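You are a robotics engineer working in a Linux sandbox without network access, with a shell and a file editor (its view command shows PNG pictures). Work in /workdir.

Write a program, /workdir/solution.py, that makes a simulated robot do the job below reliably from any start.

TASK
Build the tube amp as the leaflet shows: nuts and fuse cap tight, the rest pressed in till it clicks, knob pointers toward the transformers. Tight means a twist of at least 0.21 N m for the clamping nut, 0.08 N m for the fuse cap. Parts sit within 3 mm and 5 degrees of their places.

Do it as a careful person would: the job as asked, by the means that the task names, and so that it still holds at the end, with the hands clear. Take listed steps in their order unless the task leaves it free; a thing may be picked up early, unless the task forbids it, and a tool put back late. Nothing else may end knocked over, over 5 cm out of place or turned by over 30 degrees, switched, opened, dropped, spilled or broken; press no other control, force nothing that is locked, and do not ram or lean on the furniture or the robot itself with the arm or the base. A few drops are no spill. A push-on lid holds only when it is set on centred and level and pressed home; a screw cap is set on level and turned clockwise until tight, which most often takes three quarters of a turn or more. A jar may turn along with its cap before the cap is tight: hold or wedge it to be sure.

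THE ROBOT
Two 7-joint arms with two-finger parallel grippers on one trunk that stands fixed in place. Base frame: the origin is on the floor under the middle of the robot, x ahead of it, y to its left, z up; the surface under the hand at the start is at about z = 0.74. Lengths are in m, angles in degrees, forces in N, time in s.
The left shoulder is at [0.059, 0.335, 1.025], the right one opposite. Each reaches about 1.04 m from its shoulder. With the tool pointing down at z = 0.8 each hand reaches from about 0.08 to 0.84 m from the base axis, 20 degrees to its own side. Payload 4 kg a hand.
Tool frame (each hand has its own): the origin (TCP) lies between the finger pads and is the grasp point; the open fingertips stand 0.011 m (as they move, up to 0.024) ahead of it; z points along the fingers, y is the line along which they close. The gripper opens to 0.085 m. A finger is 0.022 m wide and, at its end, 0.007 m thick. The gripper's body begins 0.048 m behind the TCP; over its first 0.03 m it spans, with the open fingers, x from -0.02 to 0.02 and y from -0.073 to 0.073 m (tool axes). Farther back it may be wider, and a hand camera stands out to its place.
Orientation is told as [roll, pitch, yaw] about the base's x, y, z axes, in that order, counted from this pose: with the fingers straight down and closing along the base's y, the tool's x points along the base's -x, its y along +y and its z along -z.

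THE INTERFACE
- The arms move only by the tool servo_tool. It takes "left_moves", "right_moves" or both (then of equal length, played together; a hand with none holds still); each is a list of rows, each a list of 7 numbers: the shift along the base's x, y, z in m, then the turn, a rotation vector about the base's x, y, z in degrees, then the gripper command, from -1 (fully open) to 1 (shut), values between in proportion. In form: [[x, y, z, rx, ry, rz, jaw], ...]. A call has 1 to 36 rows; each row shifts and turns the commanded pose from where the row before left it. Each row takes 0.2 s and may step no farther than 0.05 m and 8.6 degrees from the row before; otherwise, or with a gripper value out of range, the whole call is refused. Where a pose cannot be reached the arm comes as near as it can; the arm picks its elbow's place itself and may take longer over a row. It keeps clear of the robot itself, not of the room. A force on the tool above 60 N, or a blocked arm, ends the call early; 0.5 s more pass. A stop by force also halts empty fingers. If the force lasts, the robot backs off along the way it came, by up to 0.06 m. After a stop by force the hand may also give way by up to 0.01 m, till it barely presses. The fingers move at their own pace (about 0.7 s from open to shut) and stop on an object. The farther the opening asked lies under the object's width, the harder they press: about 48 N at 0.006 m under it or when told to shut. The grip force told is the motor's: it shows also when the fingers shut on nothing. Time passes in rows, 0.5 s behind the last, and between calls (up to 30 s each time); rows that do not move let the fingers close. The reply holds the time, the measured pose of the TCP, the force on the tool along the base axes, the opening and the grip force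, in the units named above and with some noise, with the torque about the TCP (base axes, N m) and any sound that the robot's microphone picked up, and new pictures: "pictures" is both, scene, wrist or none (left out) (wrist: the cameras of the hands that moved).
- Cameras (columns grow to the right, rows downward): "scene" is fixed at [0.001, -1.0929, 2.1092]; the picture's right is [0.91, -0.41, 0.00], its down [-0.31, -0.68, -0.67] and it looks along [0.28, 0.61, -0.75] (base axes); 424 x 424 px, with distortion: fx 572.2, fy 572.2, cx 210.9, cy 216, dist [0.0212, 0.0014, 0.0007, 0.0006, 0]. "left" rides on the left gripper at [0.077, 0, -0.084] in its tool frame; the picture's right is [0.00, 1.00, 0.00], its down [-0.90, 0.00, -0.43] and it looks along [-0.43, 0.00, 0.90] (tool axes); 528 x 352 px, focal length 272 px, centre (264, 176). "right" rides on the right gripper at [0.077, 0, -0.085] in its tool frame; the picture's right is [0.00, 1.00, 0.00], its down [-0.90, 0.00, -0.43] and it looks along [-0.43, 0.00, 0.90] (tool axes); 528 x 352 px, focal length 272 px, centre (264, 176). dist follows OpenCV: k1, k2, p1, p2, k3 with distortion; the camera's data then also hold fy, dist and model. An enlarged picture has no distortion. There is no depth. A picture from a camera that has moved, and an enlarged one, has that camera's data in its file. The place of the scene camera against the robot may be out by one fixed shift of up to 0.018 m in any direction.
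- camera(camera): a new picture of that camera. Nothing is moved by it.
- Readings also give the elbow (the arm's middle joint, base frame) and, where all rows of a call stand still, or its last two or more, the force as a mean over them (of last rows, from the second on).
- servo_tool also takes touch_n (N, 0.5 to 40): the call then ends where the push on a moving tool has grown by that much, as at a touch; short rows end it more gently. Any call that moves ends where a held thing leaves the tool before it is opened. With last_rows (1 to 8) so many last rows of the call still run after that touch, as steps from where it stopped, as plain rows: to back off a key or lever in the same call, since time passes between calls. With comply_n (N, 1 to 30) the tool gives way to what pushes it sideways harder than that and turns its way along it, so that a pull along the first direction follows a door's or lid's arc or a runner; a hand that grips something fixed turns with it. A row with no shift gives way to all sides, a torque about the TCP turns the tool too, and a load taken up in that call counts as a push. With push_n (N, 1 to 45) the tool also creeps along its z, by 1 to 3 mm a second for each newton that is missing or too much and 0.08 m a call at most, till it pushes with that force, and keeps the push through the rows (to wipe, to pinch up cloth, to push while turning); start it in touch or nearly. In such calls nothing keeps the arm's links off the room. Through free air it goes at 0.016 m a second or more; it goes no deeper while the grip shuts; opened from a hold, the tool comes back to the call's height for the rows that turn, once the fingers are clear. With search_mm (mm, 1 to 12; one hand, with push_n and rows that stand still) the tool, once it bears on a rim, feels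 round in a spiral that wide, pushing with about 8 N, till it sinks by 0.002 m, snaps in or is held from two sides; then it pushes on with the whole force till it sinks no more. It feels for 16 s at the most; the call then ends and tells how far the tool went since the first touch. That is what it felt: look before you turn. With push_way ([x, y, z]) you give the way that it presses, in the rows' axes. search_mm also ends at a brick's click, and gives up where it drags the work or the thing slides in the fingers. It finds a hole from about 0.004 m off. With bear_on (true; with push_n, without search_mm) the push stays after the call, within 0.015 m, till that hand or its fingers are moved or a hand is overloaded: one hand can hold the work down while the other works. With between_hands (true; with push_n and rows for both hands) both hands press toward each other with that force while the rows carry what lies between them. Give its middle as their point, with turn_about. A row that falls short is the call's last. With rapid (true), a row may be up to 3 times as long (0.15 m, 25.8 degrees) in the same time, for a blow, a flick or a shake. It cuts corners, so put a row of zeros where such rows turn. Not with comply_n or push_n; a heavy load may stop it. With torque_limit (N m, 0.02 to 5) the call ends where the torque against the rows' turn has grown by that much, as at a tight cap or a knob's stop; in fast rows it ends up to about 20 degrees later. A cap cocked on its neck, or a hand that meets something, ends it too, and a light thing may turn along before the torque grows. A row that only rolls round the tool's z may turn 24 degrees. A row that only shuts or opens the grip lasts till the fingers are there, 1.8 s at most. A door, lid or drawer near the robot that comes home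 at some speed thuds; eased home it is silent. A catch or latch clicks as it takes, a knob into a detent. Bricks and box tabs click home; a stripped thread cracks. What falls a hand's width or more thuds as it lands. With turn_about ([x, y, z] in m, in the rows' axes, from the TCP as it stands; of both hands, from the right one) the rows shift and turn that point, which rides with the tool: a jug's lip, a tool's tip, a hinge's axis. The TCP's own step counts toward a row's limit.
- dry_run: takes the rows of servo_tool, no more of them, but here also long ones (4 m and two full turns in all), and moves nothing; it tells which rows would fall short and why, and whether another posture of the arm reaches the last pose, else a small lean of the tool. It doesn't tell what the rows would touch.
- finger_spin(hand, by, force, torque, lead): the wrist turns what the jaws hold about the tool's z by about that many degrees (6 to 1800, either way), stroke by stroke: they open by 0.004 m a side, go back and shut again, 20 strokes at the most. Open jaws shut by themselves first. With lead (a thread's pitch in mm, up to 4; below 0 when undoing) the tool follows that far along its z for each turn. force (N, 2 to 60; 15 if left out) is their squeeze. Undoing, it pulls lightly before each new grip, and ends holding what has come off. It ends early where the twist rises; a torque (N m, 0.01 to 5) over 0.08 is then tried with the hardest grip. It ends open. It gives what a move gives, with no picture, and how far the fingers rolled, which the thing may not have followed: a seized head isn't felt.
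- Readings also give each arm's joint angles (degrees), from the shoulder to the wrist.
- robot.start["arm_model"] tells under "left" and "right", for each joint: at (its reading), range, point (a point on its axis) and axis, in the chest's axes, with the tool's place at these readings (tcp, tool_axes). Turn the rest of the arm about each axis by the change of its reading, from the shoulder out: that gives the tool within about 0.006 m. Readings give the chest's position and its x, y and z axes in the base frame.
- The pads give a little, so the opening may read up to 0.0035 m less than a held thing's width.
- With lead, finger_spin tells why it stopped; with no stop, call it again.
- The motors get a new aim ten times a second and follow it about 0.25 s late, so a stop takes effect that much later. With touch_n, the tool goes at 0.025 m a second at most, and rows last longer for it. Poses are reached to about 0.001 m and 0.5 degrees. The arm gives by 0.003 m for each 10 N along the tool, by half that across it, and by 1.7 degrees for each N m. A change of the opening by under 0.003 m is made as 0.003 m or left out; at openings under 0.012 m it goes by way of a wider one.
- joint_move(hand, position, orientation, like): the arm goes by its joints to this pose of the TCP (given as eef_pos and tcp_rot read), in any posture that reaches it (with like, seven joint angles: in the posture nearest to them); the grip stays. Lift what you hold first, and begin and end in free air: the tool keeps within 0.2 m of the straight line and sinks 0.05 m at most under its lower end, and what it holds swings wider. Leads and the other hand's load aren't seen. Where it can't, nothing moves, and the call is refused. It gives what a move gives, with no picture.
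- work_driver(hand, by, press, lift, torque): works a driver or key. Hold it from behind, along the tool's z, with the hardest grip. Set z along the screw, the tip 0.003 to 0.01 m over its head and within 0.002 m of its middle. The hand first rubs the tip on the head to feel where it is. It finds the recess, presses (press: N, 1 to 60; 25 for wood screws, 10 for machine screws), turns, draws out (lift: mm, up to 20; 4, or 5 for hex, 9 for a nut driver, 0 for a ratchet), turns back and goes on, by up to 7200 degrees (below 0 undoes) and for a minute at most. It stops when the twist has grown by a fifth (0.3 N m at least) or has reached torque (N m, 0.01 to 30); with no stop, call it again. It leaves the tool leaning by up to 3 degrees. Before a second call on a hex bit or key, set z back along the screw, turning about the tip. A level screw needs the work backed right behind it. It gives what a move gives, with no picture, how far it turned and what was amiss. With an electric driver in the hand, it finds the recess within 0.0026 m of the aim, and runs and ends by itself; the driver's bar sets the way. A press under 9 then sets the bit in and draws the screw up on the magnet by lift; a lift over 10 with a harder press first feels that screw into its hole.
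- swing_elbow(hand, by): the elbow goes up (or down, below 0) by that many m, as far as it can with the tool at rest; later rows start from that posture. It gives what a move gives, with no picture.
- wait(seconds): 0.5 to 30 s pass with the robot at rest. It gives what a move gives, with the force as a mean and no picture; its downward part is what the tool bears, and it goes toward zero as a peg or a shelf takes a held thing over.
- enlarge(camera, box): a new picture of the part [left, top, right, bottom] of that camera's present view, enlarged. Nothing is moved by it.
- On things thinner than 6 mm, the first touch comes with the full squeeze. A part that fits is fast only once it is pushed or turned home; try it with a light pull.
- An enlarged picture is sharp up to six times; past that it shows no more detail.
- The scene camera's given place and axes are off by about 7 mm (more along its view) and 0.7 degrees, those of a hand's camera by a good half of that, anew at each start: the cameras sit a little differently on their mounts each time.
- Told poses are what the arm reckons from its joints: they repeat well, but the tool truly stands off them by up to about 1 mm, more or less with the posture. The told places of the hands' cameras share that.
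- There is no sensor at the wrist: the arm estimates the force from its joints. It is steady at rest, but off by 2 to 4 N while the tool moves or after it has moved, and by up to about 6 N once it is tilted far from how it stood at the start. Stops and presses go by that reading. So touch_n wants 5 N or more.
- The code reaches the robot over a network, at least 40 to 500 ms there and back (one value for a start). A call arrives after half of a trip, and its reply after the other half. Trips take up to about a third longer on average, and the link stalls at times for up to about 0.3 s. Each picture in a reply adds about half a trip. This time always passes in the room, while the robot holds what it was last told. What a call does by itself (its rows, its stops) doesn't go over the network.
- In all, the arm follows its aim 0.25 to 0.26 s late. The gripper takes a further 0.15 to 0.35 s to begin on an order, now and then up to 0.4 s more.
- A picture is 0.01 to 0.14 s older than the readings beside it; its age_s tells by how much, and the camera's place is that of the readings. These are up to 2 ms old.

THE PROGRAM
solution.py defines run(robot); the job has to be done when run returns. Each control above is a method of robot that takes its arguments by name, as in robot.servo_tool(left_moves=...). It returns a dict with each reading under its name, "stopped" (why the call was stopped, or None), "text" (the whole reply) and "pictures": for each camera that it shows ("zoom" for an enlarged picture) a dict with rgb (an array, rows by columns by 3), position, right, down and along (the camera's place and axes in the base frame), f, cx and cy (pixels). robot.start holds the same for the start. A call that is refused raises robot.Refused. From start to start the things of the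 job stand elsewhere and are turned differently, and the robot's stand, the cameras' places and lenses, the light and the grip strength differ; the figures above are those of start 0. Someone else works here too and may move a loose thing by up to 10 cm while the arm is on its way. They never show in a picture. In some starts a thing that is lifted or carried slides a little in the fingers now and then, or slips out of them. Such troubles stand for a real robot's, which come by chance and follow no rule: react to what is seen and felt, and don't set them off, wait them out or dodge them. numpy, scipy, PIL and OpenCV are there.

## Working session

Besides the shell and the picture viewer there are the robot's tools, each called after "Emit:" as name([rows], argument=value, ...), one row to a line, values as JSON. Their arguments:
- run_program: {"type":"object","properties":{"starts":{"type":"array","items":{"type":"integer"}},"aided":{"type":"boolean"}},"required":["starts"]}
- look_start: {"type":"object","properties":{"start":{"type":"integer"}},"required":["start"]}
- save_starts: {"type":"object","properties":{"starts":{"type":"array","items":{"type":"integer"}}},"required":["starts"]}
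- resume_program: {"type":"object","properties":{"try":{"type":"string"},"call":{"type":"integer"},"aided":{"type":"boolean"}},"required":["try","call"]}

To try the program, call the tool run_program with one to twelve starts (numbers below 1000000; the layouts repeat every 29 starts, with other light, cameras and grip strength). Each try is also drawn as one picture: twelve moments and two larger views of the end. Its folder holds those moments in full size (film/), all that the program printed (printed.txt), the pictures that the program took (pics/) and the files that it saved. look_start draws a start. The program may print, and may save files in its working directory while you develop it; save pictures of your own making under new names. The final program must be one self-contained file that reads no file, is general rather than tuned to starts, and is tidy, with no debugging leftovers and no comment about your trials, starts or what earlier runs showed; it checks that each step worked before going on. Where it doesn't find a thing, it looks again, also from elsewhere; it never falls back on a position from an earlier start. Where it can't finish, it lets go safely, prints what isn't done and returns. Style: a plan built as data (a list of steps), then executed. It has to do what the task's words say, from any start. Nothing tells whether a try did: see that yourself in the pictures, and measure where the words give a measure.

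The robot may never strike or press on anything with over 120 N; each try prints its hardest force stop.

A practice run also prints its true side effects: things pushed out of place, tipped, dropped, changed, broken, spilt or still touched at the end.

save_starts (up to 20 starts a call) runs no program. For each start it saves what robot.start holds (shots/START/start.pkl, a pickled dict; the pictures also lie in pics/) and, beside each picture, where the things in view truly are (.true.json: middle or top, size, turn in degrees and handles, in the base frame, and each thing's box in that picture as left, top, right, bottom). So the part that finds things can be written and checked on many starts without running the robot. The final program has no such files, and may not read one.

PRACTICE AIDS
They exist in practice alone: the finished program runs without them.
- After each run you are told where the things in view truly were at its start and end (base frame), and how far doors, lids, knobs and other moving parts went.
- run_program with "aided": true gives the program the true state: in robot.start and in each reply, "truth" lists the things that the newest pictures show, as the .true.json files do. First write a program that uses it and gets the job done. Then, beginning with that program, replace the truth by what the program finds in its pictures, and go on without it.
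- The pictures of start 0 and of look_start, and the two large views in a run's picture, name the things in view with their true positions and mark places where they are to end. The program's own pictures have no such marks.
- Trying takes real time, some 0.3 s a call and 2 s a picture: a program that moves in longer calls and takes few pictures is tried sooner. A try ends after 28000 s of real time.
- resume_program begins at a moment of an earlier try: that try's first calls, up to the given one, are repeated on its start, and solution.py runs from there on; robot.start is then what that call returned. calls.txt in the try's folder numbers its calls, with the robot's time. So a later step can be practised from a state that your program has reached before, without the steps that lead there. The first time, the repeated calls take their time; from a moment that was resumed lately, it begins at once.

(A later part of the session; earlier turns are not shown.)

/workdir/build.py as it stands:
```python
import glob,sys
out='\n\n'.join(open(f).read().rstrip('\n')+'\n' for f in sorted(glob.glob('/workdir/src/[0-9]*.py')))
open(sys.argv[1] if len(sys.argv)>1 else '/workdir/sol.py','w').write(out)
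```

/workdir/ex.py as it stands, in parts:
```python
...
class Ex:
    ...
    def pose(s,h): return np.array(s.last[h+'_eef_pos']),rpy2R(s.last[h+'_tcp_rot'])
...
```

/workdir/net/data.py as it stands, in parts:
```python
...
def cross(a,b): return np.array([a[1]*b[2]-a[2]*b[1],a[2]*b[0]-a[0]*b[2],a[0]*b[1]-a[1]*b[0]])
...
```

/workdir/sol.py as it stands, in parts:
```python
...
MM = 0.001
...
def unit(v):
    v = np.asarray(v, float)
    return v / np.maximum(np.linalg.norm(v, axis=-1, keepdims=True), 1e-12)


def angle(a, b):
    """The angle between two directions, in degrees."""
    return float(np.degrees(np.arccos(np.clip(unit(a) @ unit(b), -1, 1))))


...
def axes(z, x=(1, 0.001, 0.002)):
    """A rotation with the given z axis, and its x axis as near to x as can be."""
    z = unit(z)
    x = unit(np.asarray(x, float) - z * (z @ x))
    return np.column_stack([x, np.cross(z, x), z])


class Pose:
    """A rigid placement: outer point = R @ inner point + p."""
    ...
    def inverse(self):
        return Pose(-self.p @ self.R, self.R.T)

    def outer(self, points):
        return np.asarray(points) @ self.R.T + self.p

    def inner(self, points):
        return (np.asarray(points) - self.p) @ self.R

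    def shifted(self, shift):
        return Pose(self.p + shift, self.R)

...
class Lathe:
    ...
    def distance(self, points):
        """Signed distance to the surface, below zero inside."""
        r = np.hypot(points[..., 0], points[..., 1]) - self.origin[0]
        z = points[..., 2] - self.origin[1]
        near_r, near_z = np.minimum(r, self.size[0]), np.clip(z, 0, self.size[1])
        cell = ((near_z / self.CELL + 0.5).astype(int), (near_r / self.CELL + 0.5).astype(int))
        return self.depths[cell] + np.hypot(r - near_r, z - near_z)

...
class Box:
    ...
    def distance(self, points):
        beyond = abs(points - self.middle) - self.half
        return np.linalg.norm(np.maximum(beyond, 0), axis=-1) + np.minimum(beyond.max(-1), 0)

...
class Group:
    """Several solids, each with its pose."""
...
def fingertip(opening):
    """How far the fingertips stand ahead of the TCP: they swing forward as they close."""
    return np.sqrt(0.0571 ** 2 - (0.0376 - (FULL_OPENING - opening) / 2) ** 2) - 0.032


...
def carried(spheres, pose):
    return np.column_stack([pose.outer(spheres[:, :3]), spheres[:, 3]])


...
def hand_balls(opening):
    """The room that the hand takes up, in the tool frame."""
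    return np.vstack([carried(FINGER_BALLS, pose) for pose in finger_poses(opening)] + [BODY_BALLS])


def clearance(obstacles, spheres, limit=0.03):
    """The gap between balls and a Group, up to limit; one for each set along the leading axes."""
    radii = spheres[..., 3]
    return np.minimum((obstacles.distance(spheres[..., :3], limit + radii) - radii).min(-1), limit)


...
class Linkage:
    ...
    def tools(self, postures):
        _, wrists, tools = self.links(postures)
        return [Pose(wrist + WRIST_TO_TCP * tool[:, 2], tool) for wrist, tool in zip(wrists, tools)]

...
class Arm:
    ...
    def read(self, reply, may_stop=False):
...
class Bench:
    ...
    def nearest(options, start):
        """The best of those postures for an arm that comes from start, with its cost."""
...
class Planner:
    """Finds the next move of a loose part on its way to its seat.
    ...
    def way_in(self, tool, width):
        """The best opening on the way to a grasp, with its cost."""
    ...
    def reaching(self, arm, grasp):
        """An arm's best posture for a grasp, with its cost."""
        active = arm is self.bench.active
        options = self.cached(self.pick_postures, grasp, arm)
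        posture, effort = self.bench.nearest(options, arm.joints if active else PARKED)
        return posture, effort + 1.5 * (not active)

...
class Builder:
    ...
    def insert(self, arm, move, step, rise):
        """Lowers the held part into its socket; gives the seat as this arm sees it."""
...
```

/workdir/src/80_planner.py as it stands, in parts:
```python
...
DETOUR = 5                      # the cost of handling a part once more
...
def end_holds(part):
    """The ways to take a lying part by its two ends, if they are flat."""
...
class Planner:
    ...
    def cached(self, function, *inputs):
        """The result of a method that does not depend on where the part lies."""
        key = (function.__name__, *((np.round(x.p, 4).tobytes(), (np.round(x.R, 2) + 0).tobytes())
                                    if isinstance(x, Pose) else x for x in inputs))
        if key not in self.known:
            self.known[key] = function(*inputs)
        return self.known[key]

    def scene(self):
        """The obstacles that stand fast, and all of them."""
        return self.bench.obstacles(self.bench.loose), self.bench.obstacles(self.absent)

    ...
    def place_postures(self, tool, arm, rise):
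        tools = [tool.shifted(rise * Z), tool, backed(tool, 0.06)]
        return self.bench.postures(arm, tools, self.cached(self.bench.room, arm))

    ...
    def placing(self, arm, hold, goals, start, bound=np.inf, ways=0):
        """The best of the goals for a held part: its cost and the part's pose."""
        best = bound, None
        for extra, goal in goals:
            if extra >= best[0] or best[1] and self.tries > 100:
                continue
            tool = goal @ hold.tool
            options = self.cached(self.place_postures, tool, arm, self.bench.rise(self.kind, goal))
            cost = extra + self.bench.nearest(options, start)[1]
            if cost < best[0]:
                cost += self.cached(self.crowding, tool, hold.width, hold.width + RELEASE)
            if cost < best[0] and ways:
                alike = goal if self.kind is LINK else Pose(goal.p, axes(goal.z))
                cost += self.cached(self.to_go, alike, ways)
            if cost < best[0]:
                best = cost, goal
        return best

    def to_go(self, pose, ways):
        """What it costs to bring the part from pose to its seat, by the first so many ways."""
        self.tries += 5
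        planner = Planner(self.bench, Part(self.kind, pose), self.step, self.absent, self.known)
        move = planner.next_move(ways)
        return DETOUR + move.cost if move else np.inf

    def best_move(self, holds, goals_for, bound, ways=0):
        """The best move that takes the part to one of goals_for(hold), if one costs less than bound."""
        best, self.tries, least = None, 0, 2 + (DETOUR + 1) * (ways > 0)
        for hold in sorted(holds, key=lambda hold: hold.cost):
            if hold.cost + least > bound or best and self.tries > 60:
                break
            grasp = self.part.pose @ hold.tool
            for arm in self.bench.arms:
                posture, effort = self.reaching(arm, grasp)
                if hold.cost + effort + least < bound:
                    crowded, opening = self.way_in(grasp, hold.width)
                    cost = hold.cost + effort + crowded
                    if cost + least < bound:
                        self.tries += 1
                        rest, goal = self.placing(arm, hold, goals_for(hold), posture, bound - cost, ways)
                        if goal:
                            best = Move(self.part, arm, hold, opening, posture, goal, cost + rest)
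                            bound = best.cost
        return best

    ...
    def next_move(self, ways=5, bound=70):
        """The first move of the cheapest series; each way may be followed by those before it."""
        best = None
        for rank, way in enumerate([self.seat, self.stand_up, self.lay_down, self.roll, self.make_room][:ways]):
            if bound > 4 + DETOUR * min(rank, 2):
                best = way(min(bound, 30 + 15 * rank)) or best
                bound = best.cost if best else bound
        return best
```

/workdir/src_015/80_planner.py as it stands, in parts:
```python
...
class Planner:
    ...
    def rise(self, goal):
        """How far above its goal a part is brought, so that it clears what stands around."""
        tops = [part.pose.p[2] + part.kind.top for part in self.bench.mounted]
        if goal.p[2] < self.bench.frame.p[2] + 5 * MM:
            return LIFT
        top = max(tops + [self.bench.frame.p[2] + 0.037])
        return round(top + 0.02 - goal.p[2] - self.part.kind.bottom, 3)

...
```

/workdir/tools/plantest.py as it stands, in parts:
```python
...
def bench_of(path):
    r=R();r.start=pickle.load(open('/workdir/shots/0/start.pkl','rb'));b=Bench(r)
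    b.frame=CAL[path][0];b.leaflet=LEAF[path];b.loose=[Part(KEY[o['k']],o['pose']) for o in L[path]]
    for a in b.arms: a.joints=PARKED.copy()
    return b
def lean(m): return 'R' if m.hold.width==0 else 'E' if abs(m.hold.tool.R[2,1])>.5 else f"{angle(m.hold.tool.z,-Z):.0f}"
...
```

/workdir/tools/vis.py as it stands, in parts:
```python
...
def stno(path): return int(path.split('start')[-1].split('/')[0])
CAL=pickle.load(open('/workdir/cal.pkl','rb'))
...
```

```bash
cd /workdir && export OMP_NUM_THREADS=1 OPENBLAS_NUM_THREADS=1; cat > tools/pt1.py <<'E'
"""pt1.py layout step [which]: all ways for one part"""
from plantest import *
np.set_printoptions(precision=1,suppress=True,linewidth=200)
def setup(n,i,which=0):
    b=bench_of([p for p in CAL if stno(p)==n][0])
    for step in PLAN[:i]:
        part=[p for p in b.loose if p.kind is step.kind][0];part.pose=b.frame@step.seat;b.loose.remove(part);b.mounted.append(part)
    step=PLAN[i];part=[p for p in b.loose if p.kind is step.kind][which];b.active=b.arms[int(part.pose.p[1]<0)]
    return b,part,step
def ds(b,p):
    q=b.frame.inverse()@p;return f"{q.p*1e3} tilt {angle(q.z,Z):.0f} az {np.degrees(np.arctan2(q.z[1],q.z[0])):.0f}"
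if __name__=='__main__':
  for a in sys.argv[1:]:
    n,i,k=map(int,a.split(','));b,part,step=setup(n,i);print(n,part.kind.name,ds(b,part.pose),'base',part.pose.p*1e3)
    P=Planner(b,part,step)
    for w in [P.seat,P.stand_up,P.lay_down,P.roll,P.make_room][:k]:
        t=time.time();m=w(50);print('  ',w.__name__,f'{time.time()-t:.1f}s',m and f"{m.arm.side} {lean(m)} cost {m.cost:.1f} hold {m.hold.cost:.1f} reach {P.reaching(m.arm,m.part.pose@m.hold.tool)[1]:.1f} in {P.way_in(m.part.pose@m.hold.tool,m.hold.width)[0]:.1f} q {m.posture.round()} goal {ds(b,m.goal)}",flush=True)
E
python3 tools/pt1.py 12,4,2 12,5,2 20,4,2 20,5,2 6,4,2 6,5,2 6,0,1 2,12,1 2,13,1 2,14,1 2,15,1 22,18,1 22,16,1 22,17,1 3,9,1 & python3 -m cProfile -s tottime tools/pt1.py 3,9,3 | head -32 | cut -c1-150; wait
```

```text
12 clamping nut [-176.   377.8  -45.7] tilt 91 az 87 base [334.7 473.6 754.8]
   seat 0.0s None
   stand_up 0.1s None
12 clamping nut [-206.9  106.1  -52.4] tilt 0 az -78 base [336.  200.1 748.3]
   seat 0.2s left 0 cost 3.7 hold 0.6 reach 1.9 in 0.2 q [ 25.  19.   0. 128.   0.  32. -29.] goal [  50. -105.   34.] tilt 0 az 123
3 bridging link [-148.9  -74.   -41.6] tilt 90 az -119 base [404.4 -83.4 758.7]
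   seat 0.1s left 45 cost 17.9 hold 9.2 reach 6.8 in 0.0 q [ 72.  77.   0.  25.  31. 111.  45.] goal [  -6. -116.   14.] tilt 0 az -42
   stand_up 0.0s None
   lay_down 1.8s right 90 cost 23.9 hold 1.1 reach 1.4 in 0.0 q [  35.   29.   -0.  107.    0.   44. -150.] goal [-145.  -100.   -42.2] tilt 90 az 115
         2477488 function calls (2456192 primitive calls) in 2.481 seconds

   Ordered by: internal time

   ncalls  tottime  percall  cumtime  percall filename:lineno(function)
    57149    0.196    0.000    0.196    0.000 {method 'reduce' of 'numpy.ufunc' objects}
     1923    0.160    0.000    0.641    0.000 sol.py:212(distance)
      687    0.135    0.000    0.146    0.000 sol.py:662(links)
    13174    0.105    0.000    0.307    0.000 sol.py:169(distance)
     8963    0.099    0.000    0.337    0.000 numeric.py:1556(cross)
    30573    0.087    0.000    0.174    0.000 _linalg.py:2623(norm)
     2841    0.085    0.000    0.724    0.000 sol.py:682(postures)
    53790    0.082    0.000    0.130    0.000 numeric.py:1420(normalize_axis_tuple)
    26889    0.058    0.000    0.216    0.000 numeric.py:1482(moveaxis)
    13776    0.051    0.000    0.053    0.000 sol.py:64(inner)
     6699    0.050    0.000    0.074    0.000 sol.py:647(euler_zyz)
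      506    0.043    0.000    0.043    0.000 {built-in method marshal.loads}
     2049    0.042    0.000    0.065    0.000 sol.py:701(strain)
    91/88    0.039    0.000    0.042    0.000 {built-in method _imp.create_dynamic}
      947    0.037    0.000    1.371    0.001 sol.py:1136(postures)
       44    0.034    0.001    0.034    0.001 {built-in method builtins.compile}
    13309    0.034    0.000    0.098    0.000 sol.py:23(unit)
       68    0.030    0.000    0.030    0.000 {distanceTransform}
287378/286062    0.026    0.000    0.026    0.000 {built-in method builtins.len}
     5151    0.025    0.000    0.029    0.000 shape_base.py:380(stack)
   152449    0.023    0.000    0.023    0.000 {built-in method builtins.isinstance}
     8447    0.021    0.000    0.022    0.000 sol.py:61(outer)
        8    0.020    0.002    0.023    0.003 sol.py:1526(pinches)
   stand_up 4.0s left 15 cost 10.9 hold 1.3 reach 0.7 in 0.0 q [  5.  31. -19. 112.   4.  52. -29.] goal [-145.    35.   -40.2] tilt 0 az -146
20 clamping nut [-131.9  318.4  -40.8] tilt 1 az 140 base [346.2 327.4 759.7]
   seat 0.1s left 0 cost 4.4 hold 0.6 reach 3.1 in 0.0 q [  -0.   15.    0.  132.   -1.   32. -133.] goal [ 50. 105.  34.] tilt 0 az 72
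   stand_up 0.9s left 15 cost 11.0 hold 1.3 reach 0.8 in 0.0 q [  8.  25.  -0. 117.   7.  51.  18.] goal [-145.    65.   -40.3] tilt 0 az 166
20 clamping nut [-210.6   71.8  -45.6] tilt 90 az 180 base [249.9  87.2 754.9]
   seat 0.0s None
   stand_up 0.1s None
6 clamping nut [-198.5  376.1  -46. ] tilt 91 az 133 base [427.2 341.6 755.3]
   seat 0.0s None
   stand_up 0.1s None
6 clamping nut [-171.8  128.1  -40.9] tilt 0 az 83 base [461.3  94.5 760.1]
   seat 0.2s right 0 cost 3.7 hold 0.6 reach 2.6 in 0.0 q [47. 47.  0. 70.  0. 63. 37.] goal [  50. -105.   34.] tilt 0 az -0
   stand_up 1.4s left 0 cost 10.7 hold 0.6 reach 0.7 in 0.0 q [ 19.  34. -17.  99.  12.  49.  40.] goal [-145.    80.   -40.2] tilt 0 az 86
6 fuse [ 15.2 199.7 -32.9] tilt 0 az 48 base [646.1 171.6 768.2]
   seat 6.3s left 15 cost 12.8 hold 10.5 reach 0.8 in 0.0 q [ 24.  42.  -0.  77.  16.  55. -74.] goal [60.  0. 16.] tilt 0 az -0
2 small tube [-128.   259.   -38.2] tilt 90 az 60 base [375.  196.1 762.6]
   seat 0.1s left 60 cost 8.5 hold 6.4 reach 0.7 in 0.0 q [ -7.  33.   0. 113. -31.  55. -35.] goal [-56.  47.  28.] tilt 0 az 145
2 small tube [-107.   410.9  -50.2] tilt 91 az 29 base [383.1 349.2 750.9]
   seat 0.2s left 45 cost 16.3 hold 10.7 reach 2.5 in 1.9 q [-11.  61.   0.  68.  -7.  98. -27.] goal [-56. -47.  28.] tilt 0 az 145
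2 tube shield [125.1 -58.1 -34.6] tilt 89 az -119 base [654.  -98.5 766. ]
   seat 0.6s right 60 cost 9.8 hold 7.4 reach 0.8 in 0.0 q [ -5.  53. -12.  70. -27.  59.  74.] goal [-56.   47.   29.3] tilt 0 az 145
2 tube shield [ 117.1 -301.9  -33.6] tilt 91 az -2 base [ 666.6 -342.1  766.6]
   seat 0.0s None
22 rectifier tube [249.9 314.5 -43.2] tilt 88 az -61 base [772.6 233.5 756.6]
   seat 0.0s None
22 power tube [ 89.3 324.7  -4.5] tilt 0 az -153 base [614.1 260.7 795.7]
   seat 0.1s left 0 cost 1.1 hold 0.0 reach 0.8 in 0.0 q [ -1.  41. -15.  74.  10.  67.  76.] goal [-4.  66.  42.7] tilt 0 az -119
22 power tube [ 48.1 237.1 -33.1] tilt 90 az -100 base [563.7 178.1 767. ]
   seat 1.8s None
3 bridging link [-148.9  -74.   -41.6] tilt 90 az -119 base [404.4 -83.4 758.7]
   seat 0.1s left 45 cost 17.9 hold 9.2 reach 6.8 in 0.0 q [ 72.  77.   0.  25.  31. 111.  45.] goal [  -6. -116.   14.] tilt 0 az -42
```

```bash
cd /workdir && export OMP_NUM_THREADS=1 OPENBLAS_NUM_THREADS=1; cat > /tmp/e.py <<'E'
def sub(f,a,b):
    s=open(f).read();assert s.count(a)==1,(f,a,s.count(a));open(f,'w').write(s.replace(a,b))
E
cp /tmp/e.py tools/ed.py; python3 - <<'E'
from tools.ed import sub
f='src/80_planner.py'
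sub(f,'''            tool = goal @ hold.tool
            options = self.cached(self.place_postures, tool, arm, self.bench.rise(self.kind, goal))
            cost = extra + self.bench.nearest(options, start)[1]
''','''            tool, rise = goal @ hold.tool, self.bench.rise(self.kind, goal)
            options = self.cached(self.place_postures, Pose(tool.p.round(2), tool.R), arm, rise)
            cost = extra + self.bench.nearest(options, start)[1]
''')
sub(f,'''            if cost < best[0]:
                best = cost, goal
        return best
''','''            if cost < best[0] and len(self.place_postures(tool, arm, rise)[0]):
                best = cost, goal
        return best
''')
sub(f,'''        best = bound, None
        for extra, goal in goals:
            if extra >= best[0] or best[1] and self.tries > 100:
                continue
''','''        best, least = (bound, None), DETOUR + 2 if ways else 0
        for extra, goal in goals:
            extra += least
            if extra + 0.5 >= best[0] or best[1] and self.tries > 100:
                continue
''')
sub(f,'cost += self.cached(self.to_go, alike, ways)\n','cost += max(self.cached(self.to_go, alike, ways) - least, 0)\n')
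sub(f,'2 + (DETOUR + 1) * (ways > 0)','1 + (DETOUR + 2) * (ways > 0)')
sub(f,'''        best = None
        for rank, way in enumerate([self.seat, self.stand_up, self.lay_down, self.roll, self.make_room][:ways]):
            if bound > 4 + DETOUR * min(rank, 2):
                best = way(min(bound, 30 + 15 * rank)) or best
''','''        best = None
        for way, good_enough, limit in [(self.seat, 0, 30), (self.stand_up, 11, 45), (self.lay_down, 19, 60),
                                        (self.roll, 22, 70), (self.make_room, 16, 70)][:ways]:
            if bound > good_enough:
                best = way(min(bound, limit)) or best
''')
E
python3 build.py; cat > /tmp/d.py <<'E'
import sys;sys.path.insert(0,'/workdir/tools')
from pt1 import *
def who(G,sp):
    d=[(clearance(Group([m]),sp),k) for k,m in enumerate(G.members)];g,k=min(d);m=G.members[k]
    j=(Group([m]).distance(sp[:,:3],.1)-sp[:,3]).argmin()
    return f"{g*1e3:.1f} {type(m[0]).__name__} {b.frame.inner(G.middles[k])*1e3} ball {j}/{len(sp)} {b.frame.inner(sp[j,:3])*1e3}"
for n,i,w in ((3,17,0),(20,12,0),(20,12,1),(6,15,0)):
    b,part,step=setup(n,i,w);print(n,ds(b,part.pose));P=Planner(b,part,step);fixed,ob=P.scene();pose=part.pose
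    if n==6:
        for h in end_holds(part):
            t=pose@h.tool;print('  ',b.frame.R.T@t.z,[round(P.reaching(a,t)[1],1) for a in b.arms],P.way_in(t,h.width),who(ob,carried(hand_balls(.066),t)))
        continue
    top = pose.outer(np.mean(P.kind.waist) * MM * Z) + Z * (P.kind.widths[0] / 2 * MM + fingertip(0))
    for d in (11,-11):
        shift = unit(np.cross(Z, pose.z)) * d * MM
        print(' ',d,who(ob,carried(P.kind.skin, pose.shifted(shift + 3 * MM * Z))),P.to_go(pose.shifted(shift),3))
        for side in (-1,1):
            t=Pose(top - shift / 2, axes(-Z, side * shift));print('     ',[round(P.reaching(a,t)[1],1) for a in b.arms],[who(ob,carried(hand_balls(0),t.shifted(k*shift))) for k in (0,2)])
E
python3 /tmp/d.py | sed 's/np.float64//g'
```

```text
3 [175.4  30.1 -45.9] tilt 92 az 88
  11 3.4 Box [180.  -0. -80.] ball 28/71 [160.3  -1.3 -56.6] 16.77911052475624
      [inf, inf] ['-13.1 Box [307.6 -47.5  42.8] ball 91/95 [259.7  27.4  92.6]', '5.9 Box [307.6 -47.5  42.8] ball 91/95 [237.8  28.1  92.6]']
      [inf, inf] ['8.4 Box [307.6 -47.5  42.8] ball 51/95 [191.6  22.6 -31.4]', '24.2 Box [-30.  -0. -54.] ball 39/95 [147.6  24.  -31.4]']
  -11 -8.3 Box [307.6 -47.5  42.8] ball 25/71 [198.3  -2.3 -49.4] inf
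      [(2.8), inf] ['17.9 Box [307.6 -47.5  42.8] ball 51/95 [180.6  23.  -31.4]', '-1.1 Box [307.6 -47.5  42.8] ball 51/95 [202.6  22.3 -31.3]']
      [(2.3), inf] ['-3.6 Box [307.6 -47.5  42.8] ball 91/95 [248.7  27.8  92.6]', '-22.6 Box [307.6 -47.5  42.8] ball 91/95 [270.7  27.1  92.6]']
20 [ 41.9 329.9 -37.9] tilt 92 az 91
  11 -4.9 Box [ 15.  261.9 -42.2] ball 26/48 [ 25.1 309.4 -42.6] inf
      [(0.6), inf] ['10.8 Box [ 15.  261.9 -42.2] ball 51/95 [ 36.4 335.8 -27.6]', '8.7 Box [ 15.  261.9 -42.2] ball 51/95 [ 14.4 335.6 -27.6]']
      [(1.8), inf] ['10.8 Box [ 15.  261.9 -42.2] ball 13/95 [ 36.4 335.8 -27.6]', '8.7 Box [ 15.  261.9 -42.2] ball 13/95 [ 14.4 335.6 -27.6]']
  -11 3.5 Box [-30.  -0. -54.] ball 25/48 [ 53.2 309.6 -44.5] inf
      [(1.8), inf] ['8.7 Box [ 15.  261.9 -42.2] ball 13/95 [ 25.4 335.7 -27.6]', '8.8 Box [ 90.  261.9 -42.2] ball 1/95 [ 69.4 336.2 -27.5]']
      [(0.6), inf] ['8.7 Box [ 15.  261.9 -42.2] ball 51/95 [ 25.4 335.7 -27.6]', '8.8 Box [ 90.  261.9 -42.2] ball 39/95 [ 69.4 336.2 -27.5]']
20 [-48.1 370.8 -51.5] tilt 88 az -179
  11 -4.3 Box [-30.  -0. -54.] ball 27/48 [-27.9 350.4 -52.3] inf
      [(0.9), inf] ['8.5 Box [-30.  -0. -54.] ball 51/95 [-54.  365.2 -41.3]', '6.8 Box [-30.  -0. -54.] ball 43/95 [-53.9 357.9 -41.2]']
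      [(1.0), inf] ['8.5 Box [-30.  -0. -54.] ball 13/95 [-54.  365.2 -41.3]', '6.8 Box [-30.  -0. -54.] ball 5/95 [-53.9 357.9 -41.2]']
  -11 0.6 Box [180.  -0. -80.] ball 25/48 [-28.7 382.2 -59.4] 26.897723429748602
      [(1.0), inf] ['6.8 Box [-30.  -0. -54.] ball 11/95 [-53.9 357.9 -41.2]', '17.5 Box [-30.  -0. -54.] ball 13/95 [-54.2 376.2 -41.3]']
      [(0.9), inf] ['6.8 Box [-30.  -0. -54.] ball 49/95 [-53.9 357.9 -41.2]', '17.5 Box [-30.  -0. -54.] ball 51/95 [-54.2 376.2 -41.3]']
6 [-171.2 -278.   -35.2] tilt 91 az 150
   [ 0.3  0.4 -0.9] [inf, (1.5)] ((1.692711865184094e-30), (0.0706)) 3.2 Box [-30.   0. -54.] ball 0/95 [-146.  -300.6  -44.8]
   [ 0.3  0.4 -0.9] [inf, (1.1)] ((1.692711865184094e-30), (0.0706)) 3.2 Box [-30.   0. -54.] ball 38/95 [-146.  -300.6  -44.8]
   [ 0.1  0.2 -1. ] [inf, (1.0)] ((1.692711865184094e-30), (0.0706)) 4.5 Box [-30.   0. -54.] ball 0/95 [-147.1 -302.5  -43.5]
   [ 0.1  0.2 -1. ] [inf, (1.0)] ((1.692711865184094e-30), (0.0706)) 4.5 Box [-30.   0. -54.] ball 38/95 [-147.1 -302.5  -43.5]
   [ 0. -0. -1.] [inf, (0.7)] ((1.692711865184094e-30), (0.0706)) 7.1 Box [-30.   0. -54.] ball 12/95 [-137.1 -285.1  -40.9]
   [ 0. -0. -1.] [inf, (1.1)] ((1.692711865184094e-30), (0.0706)) 7.1 Box [-30.   0. -54.] ball 50/95 [-137.1 -285.1  -40.9]
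   [-0.1 -0.2 -1. ] [inf, (0.7)] ((1.692711865184094e-30), (0.0706)) 4.4 Box [-30.   0. -54.] ball 12/95 [-138.  -286.8  -43.6]
   [-0.1 -0.2 -1. ] [inf, (1.3)] ((1.692711865184094e-30), (0.0706)) 4.4 Box [-30.   0. -54.] ball 50/95 [-138.  -286.8  -43.6]
   [-0.2 -0.4 -0.9] [(2.7), (0.8)] ((1.692711865184094e-30), (0.0706)) 3.2 Box [-30.   0. -54.] ball 12/95 [-139.1 -288.6  -44.8]
   [-0.2 -0.4 -0.9] [(2.5), (1.4)] ((1.692711865184094e-30), (0.0706)) 3.2 Box [-30.   0. -54.] ball 50/95 [-139.1 -288.6  -44.8]
```

```bash
cd /workdir && ls && wc -l src/*
```

```text
__pycache__
build.py
cal.pkl
collect1.py
dev.py
ex.py
labels.pkl
leaf.pkl
net
pics
runs
shots
sol.py
solution.py
src
src_015
start0
test1.py
tools
    14 src/00_head.py
   225 src/10_geometry.py
    59 src/20_hand.py
   167 src/30_edges.py
   161 src/40_parts.py
   226 src/50_arm.py
   110 src/55_spotter.py
    97 src/60_finding.py
   160 src/70_bench.py
   250 src/75_lookout.py
   313 src/80_planner.py
   178 src/90_job.py
   904 src/99_weights.py
  2864 total
```

```bash
cd /workdir && cat build.py dev.py && ls tools runs | head -120
```

```text
import glob,sys
out='\n\n'.join(open(f).read().rstrip('\n')+'\n' for f in sorted(glob.glob('/workdir/src/[0-9]*.py')))
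open(sys.argv[1] if len(sys.argv)>1 else '/workdir/sol.py','w').write(out)
"""dev harness: logs calls, keeps pictures and state"""
import sys,os,time,pickle,traceback,builtins
os.environ['OPENBLAS_NUM_THREADS']='1'
sys.path.insert(0,'/workdir')
import numpy as np,cv2
cv2.setNumThreads(0)
import sol
np.set_printoptions(precision=2,suppress=True,linewidth=200)
LOG=None;N=[0];T=[0]
def log(*a): LOG.write(' '.join(str(x) for x in a)+'\n');LOG.flush()
class Proxy:
    def __init__(s,r): s._r=r;s.start=r.start;s.Refused=r.Refused
    def __getattr__(s,name):
        f=getattr(s._r,name)
        def call(**k):
            try: r=f(**k)
            except s.Refused as x: N[0]+=1;log(f'#{N[0]}',name,'REFUSED',x,{a:np.round(b,3) if not isinstance(b,str) else b for a,b in k.items()});raise
            N[0]+=1;T[0]=r.get('t',T[0])
            if name in('camera','enlarge'): return r
            h=k.get('hand') or ('left' if 'left_moves' in k else 'right' if 'right_moves' in k else LAST[0]);LAST[0]=h
            m=k.get(h+'_moves');o={a:b for a,b in k.items() if a not in('hand','position','orientation','like',h+'_moves')}
            ex=[l for l in r['text'].split('\n') if l and not l.startswith(('left','right','chest','t:'))]
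            log(f"#{N[0]} t{r['t']:.0f} {name[:5]} {h[0]}",f"n{len(m)} {(np.sum(m,0)[:3]*1e3).round(1)} j{m[-1][6]:.2f}" if m else '',o or '','->',(np.array(r[h+'_eef_pos'])*1e3).round(1),'w%.1f'%(r[h+'_width']*1e3),'F',np.round(r[h+'_force']),*( ['q',np.round(r[h+'_joint angles']).astype(int)] if name=='joint_move' else []),(r['stopped'] or '')[:0],[e.replace('; the commanded pose now lies on the row\'s line, as far along as the tool got','') for e in ex] or '')
            return r
        return call
LAST=['left']
def hook(cls,name,after=None,before=None):
    f=getattr(cls,name)
    def g(self,*a,**k):
        if before: before(self,*a,**k)
        r=f(self,*a,**k)
        if after: after(self,r,*a,**k)
        return r
    setattr(cls,name,g)
def pp(p): return (p.p,p.R)
def parts(L): return [(sol.KINDS.index(p.kind),pp(p.pose),p.support,p.trust) for p in L]
B=[None]
def desc(p):
    q=B[0].bench.frame.inverse()@p.pose
    return f"{p.kind.name} {(q.p*1e3).round(1)} tilt {sol.angle(q.z,sol.Z):.0f} az {np.degrees(np.arctan2(q.z[1],q.z[0])):.0f} sup {p.support:.2f} sure {p.sureness:.1f} n{len(p.views)}"
def state(name):
    b=B[0].bench
    pickle.dump(dict(n=N[0],frame=pp(b.frame),leaflet=b.leaflet and pp(b.leaflet),loose=parts(b.loose),mounted=parts(b.mounted),active=b.active and b.active.side,
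        arms=[(pp(a.mount),a.chassis and pp(a.chassis),a.jaw,pp(a.aim)) for a in b.arms]),open(f'state_{name}.pkl','wb'))
def restore(b,path):
    S=pickle.load(open(path,'rb'));P=lambda x:x and sol.Pose(*x);mk=lambda L:[sol.Part(sol.KINDS[k],P(q),t,s) for k,q,s,t in L]
    b.frame,b.leaflet,b.loose,b.mounted=P(S['frame']),P(S['leaflet']),mk(S['loose']),mk(S['mounted'])
    for a,(m,c,j,aim) in zip(b.arms,S['arms']):
        a.mount,a.chassis,a.jaw,a.aim=P(m),P(c),j,P(aim)
        if a.side==S['active']: b.active=a
    N[0]=S['n']
def install():
    global LOG
    LOG=open('log.txt','w');PF=open('pics.pkl','wb');K=[0]
    sol.print=lambda *a:(log(*a),builtins.print(*a) if str(a[0]).startswith('FAILED') else None)
    def photo(arm,p,*a,**k):
        b=B[0].bench;p.i=K[0];K[0]+=1
        pickle.dump(dict(jpg=cv2.imencode('.jpg',p.rgb[...,::-1],[cv2.IMWRITE_JPEG_QUALITY,95,cv2.IMWRITE_JPEG_SAMPLING_FACTOR,cv2.IMWRITE_JPEG_SAMPLING_FACTOR_444])[1],f=p.f,c=p.centre,told=pp(p.told),mount=pp(arm.mount),tool=pp(p.tool),opening=p.opening,side=p.side,target=p.target,n=N[0],
            by=sys._getframe(2).f_code.co_name,load=arm.load and parts([arm.load])[0],loose=parts(b.loose),mounted=parts(b.mounted),frame=pp(b.frame)),PF);PF.flush()
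    hook(sol.Arm,'photo',photo)
    hook(sol.Builder,'__init__',lambda s,r,*a:B.__setitem__(0,s))
    hook(sol.Builder,'prepare',lambda s,r:[log('frame',s.bench.frame.p*1e3,[a.chassis.p*1e3 for a in s.bench.arms],'leaflet',s.bench.leaflet and s.bench.frame.inner(s.bench.leaflet.p)*1e3)]+[log('  ',desc(p)) for p in s.bench.loose])
    hook(sol.Lookout,'inspect',lambda s,r,p:log(f'  inspect pic{K[0]-1}',desc(r) if r else 'GONE '+p.kind.name))
    hook(sol.Planner,'next_move',lambda s,m,*a:log('  move',m and f"{m.arm.side} lean {m.hold.lean} cost {m.cost:.1f} {'seat' if m.final else 'stage'} open {m.opening*1e3:.0f} goal {(s.bench.frame.inner(m.goal.p)*1e3).round()} up {m.goal.z[2]:.0f}"))
    def step(s,st):
        i=[x is st for x in sol.PLAN].index(True);state(i);log(f'=== step {i} {st.kind.name} call {N[0]} t {T[0]:.0f} cpu {time.process_time():.0f} pic{K[0]}')
    hook(sol.Builder,'do',before=step)
def run(robot,resume=None,steps=None):
    install();robot=Proxy(robot)
    try:
        if resume is None and steps is None: return sol.run(robot)
        b=sol.Builder(robot)
        if resume: restore(b.bench,resume)
        else: b.prepare()
        for i in steps:
            try: ok=b.do(sol.PLAN[i])
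            except Exception:
                log(traceback.format_exc());ok=False
                for a in b.bench.arms:
                    if a.load: a.load=None;a.grip(a.opening+.01)
            if not ok: sol.print('FAILED',i,sol.PLAN[i].kind.name)
    except BaseException: log(traceback.format_exc());raise
    finally: log(f'END call {N[0]} t {T[0]:.0f} cpu {time.process_time():.0f}');state('end')
runs:
003_start14
004_start14
005_start14
006_start14
006_start17
006_start8
007_start0
007_start1
007_start2
007_start3
007_start4
007_start5
008_start1
009_start10
009_start11
009_start12
009_start13
009_start14
009_start15
009_start16
009_start17
009_start6
009_start7
009_start8
009_start9
010_start18
010_start19
010_start20
010_start21
010_start22
010_start23
010_start24
010_start25
010_start26
010_start27
010_start28
010_start30
011_start1
011_start3
012_start3
013_start14
014_start14
015_start25
015_start4
015_start5
015_start8

tools:
ba0.py
bench0.py
chassis0.py
chassis1.py
chassis2.py
close.py
comp.py
dat.py
ed.py
extra.py
geo.py
he.py
label0.py
label1.py
label2.py
label3.py
label4.py
leaf0.py
leaf1.py
mont.py
mos2.py
mosaic.py
parts0.py
plantest.py
pt1.py
runs.py
sh.py
side0.py
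vis.py
```

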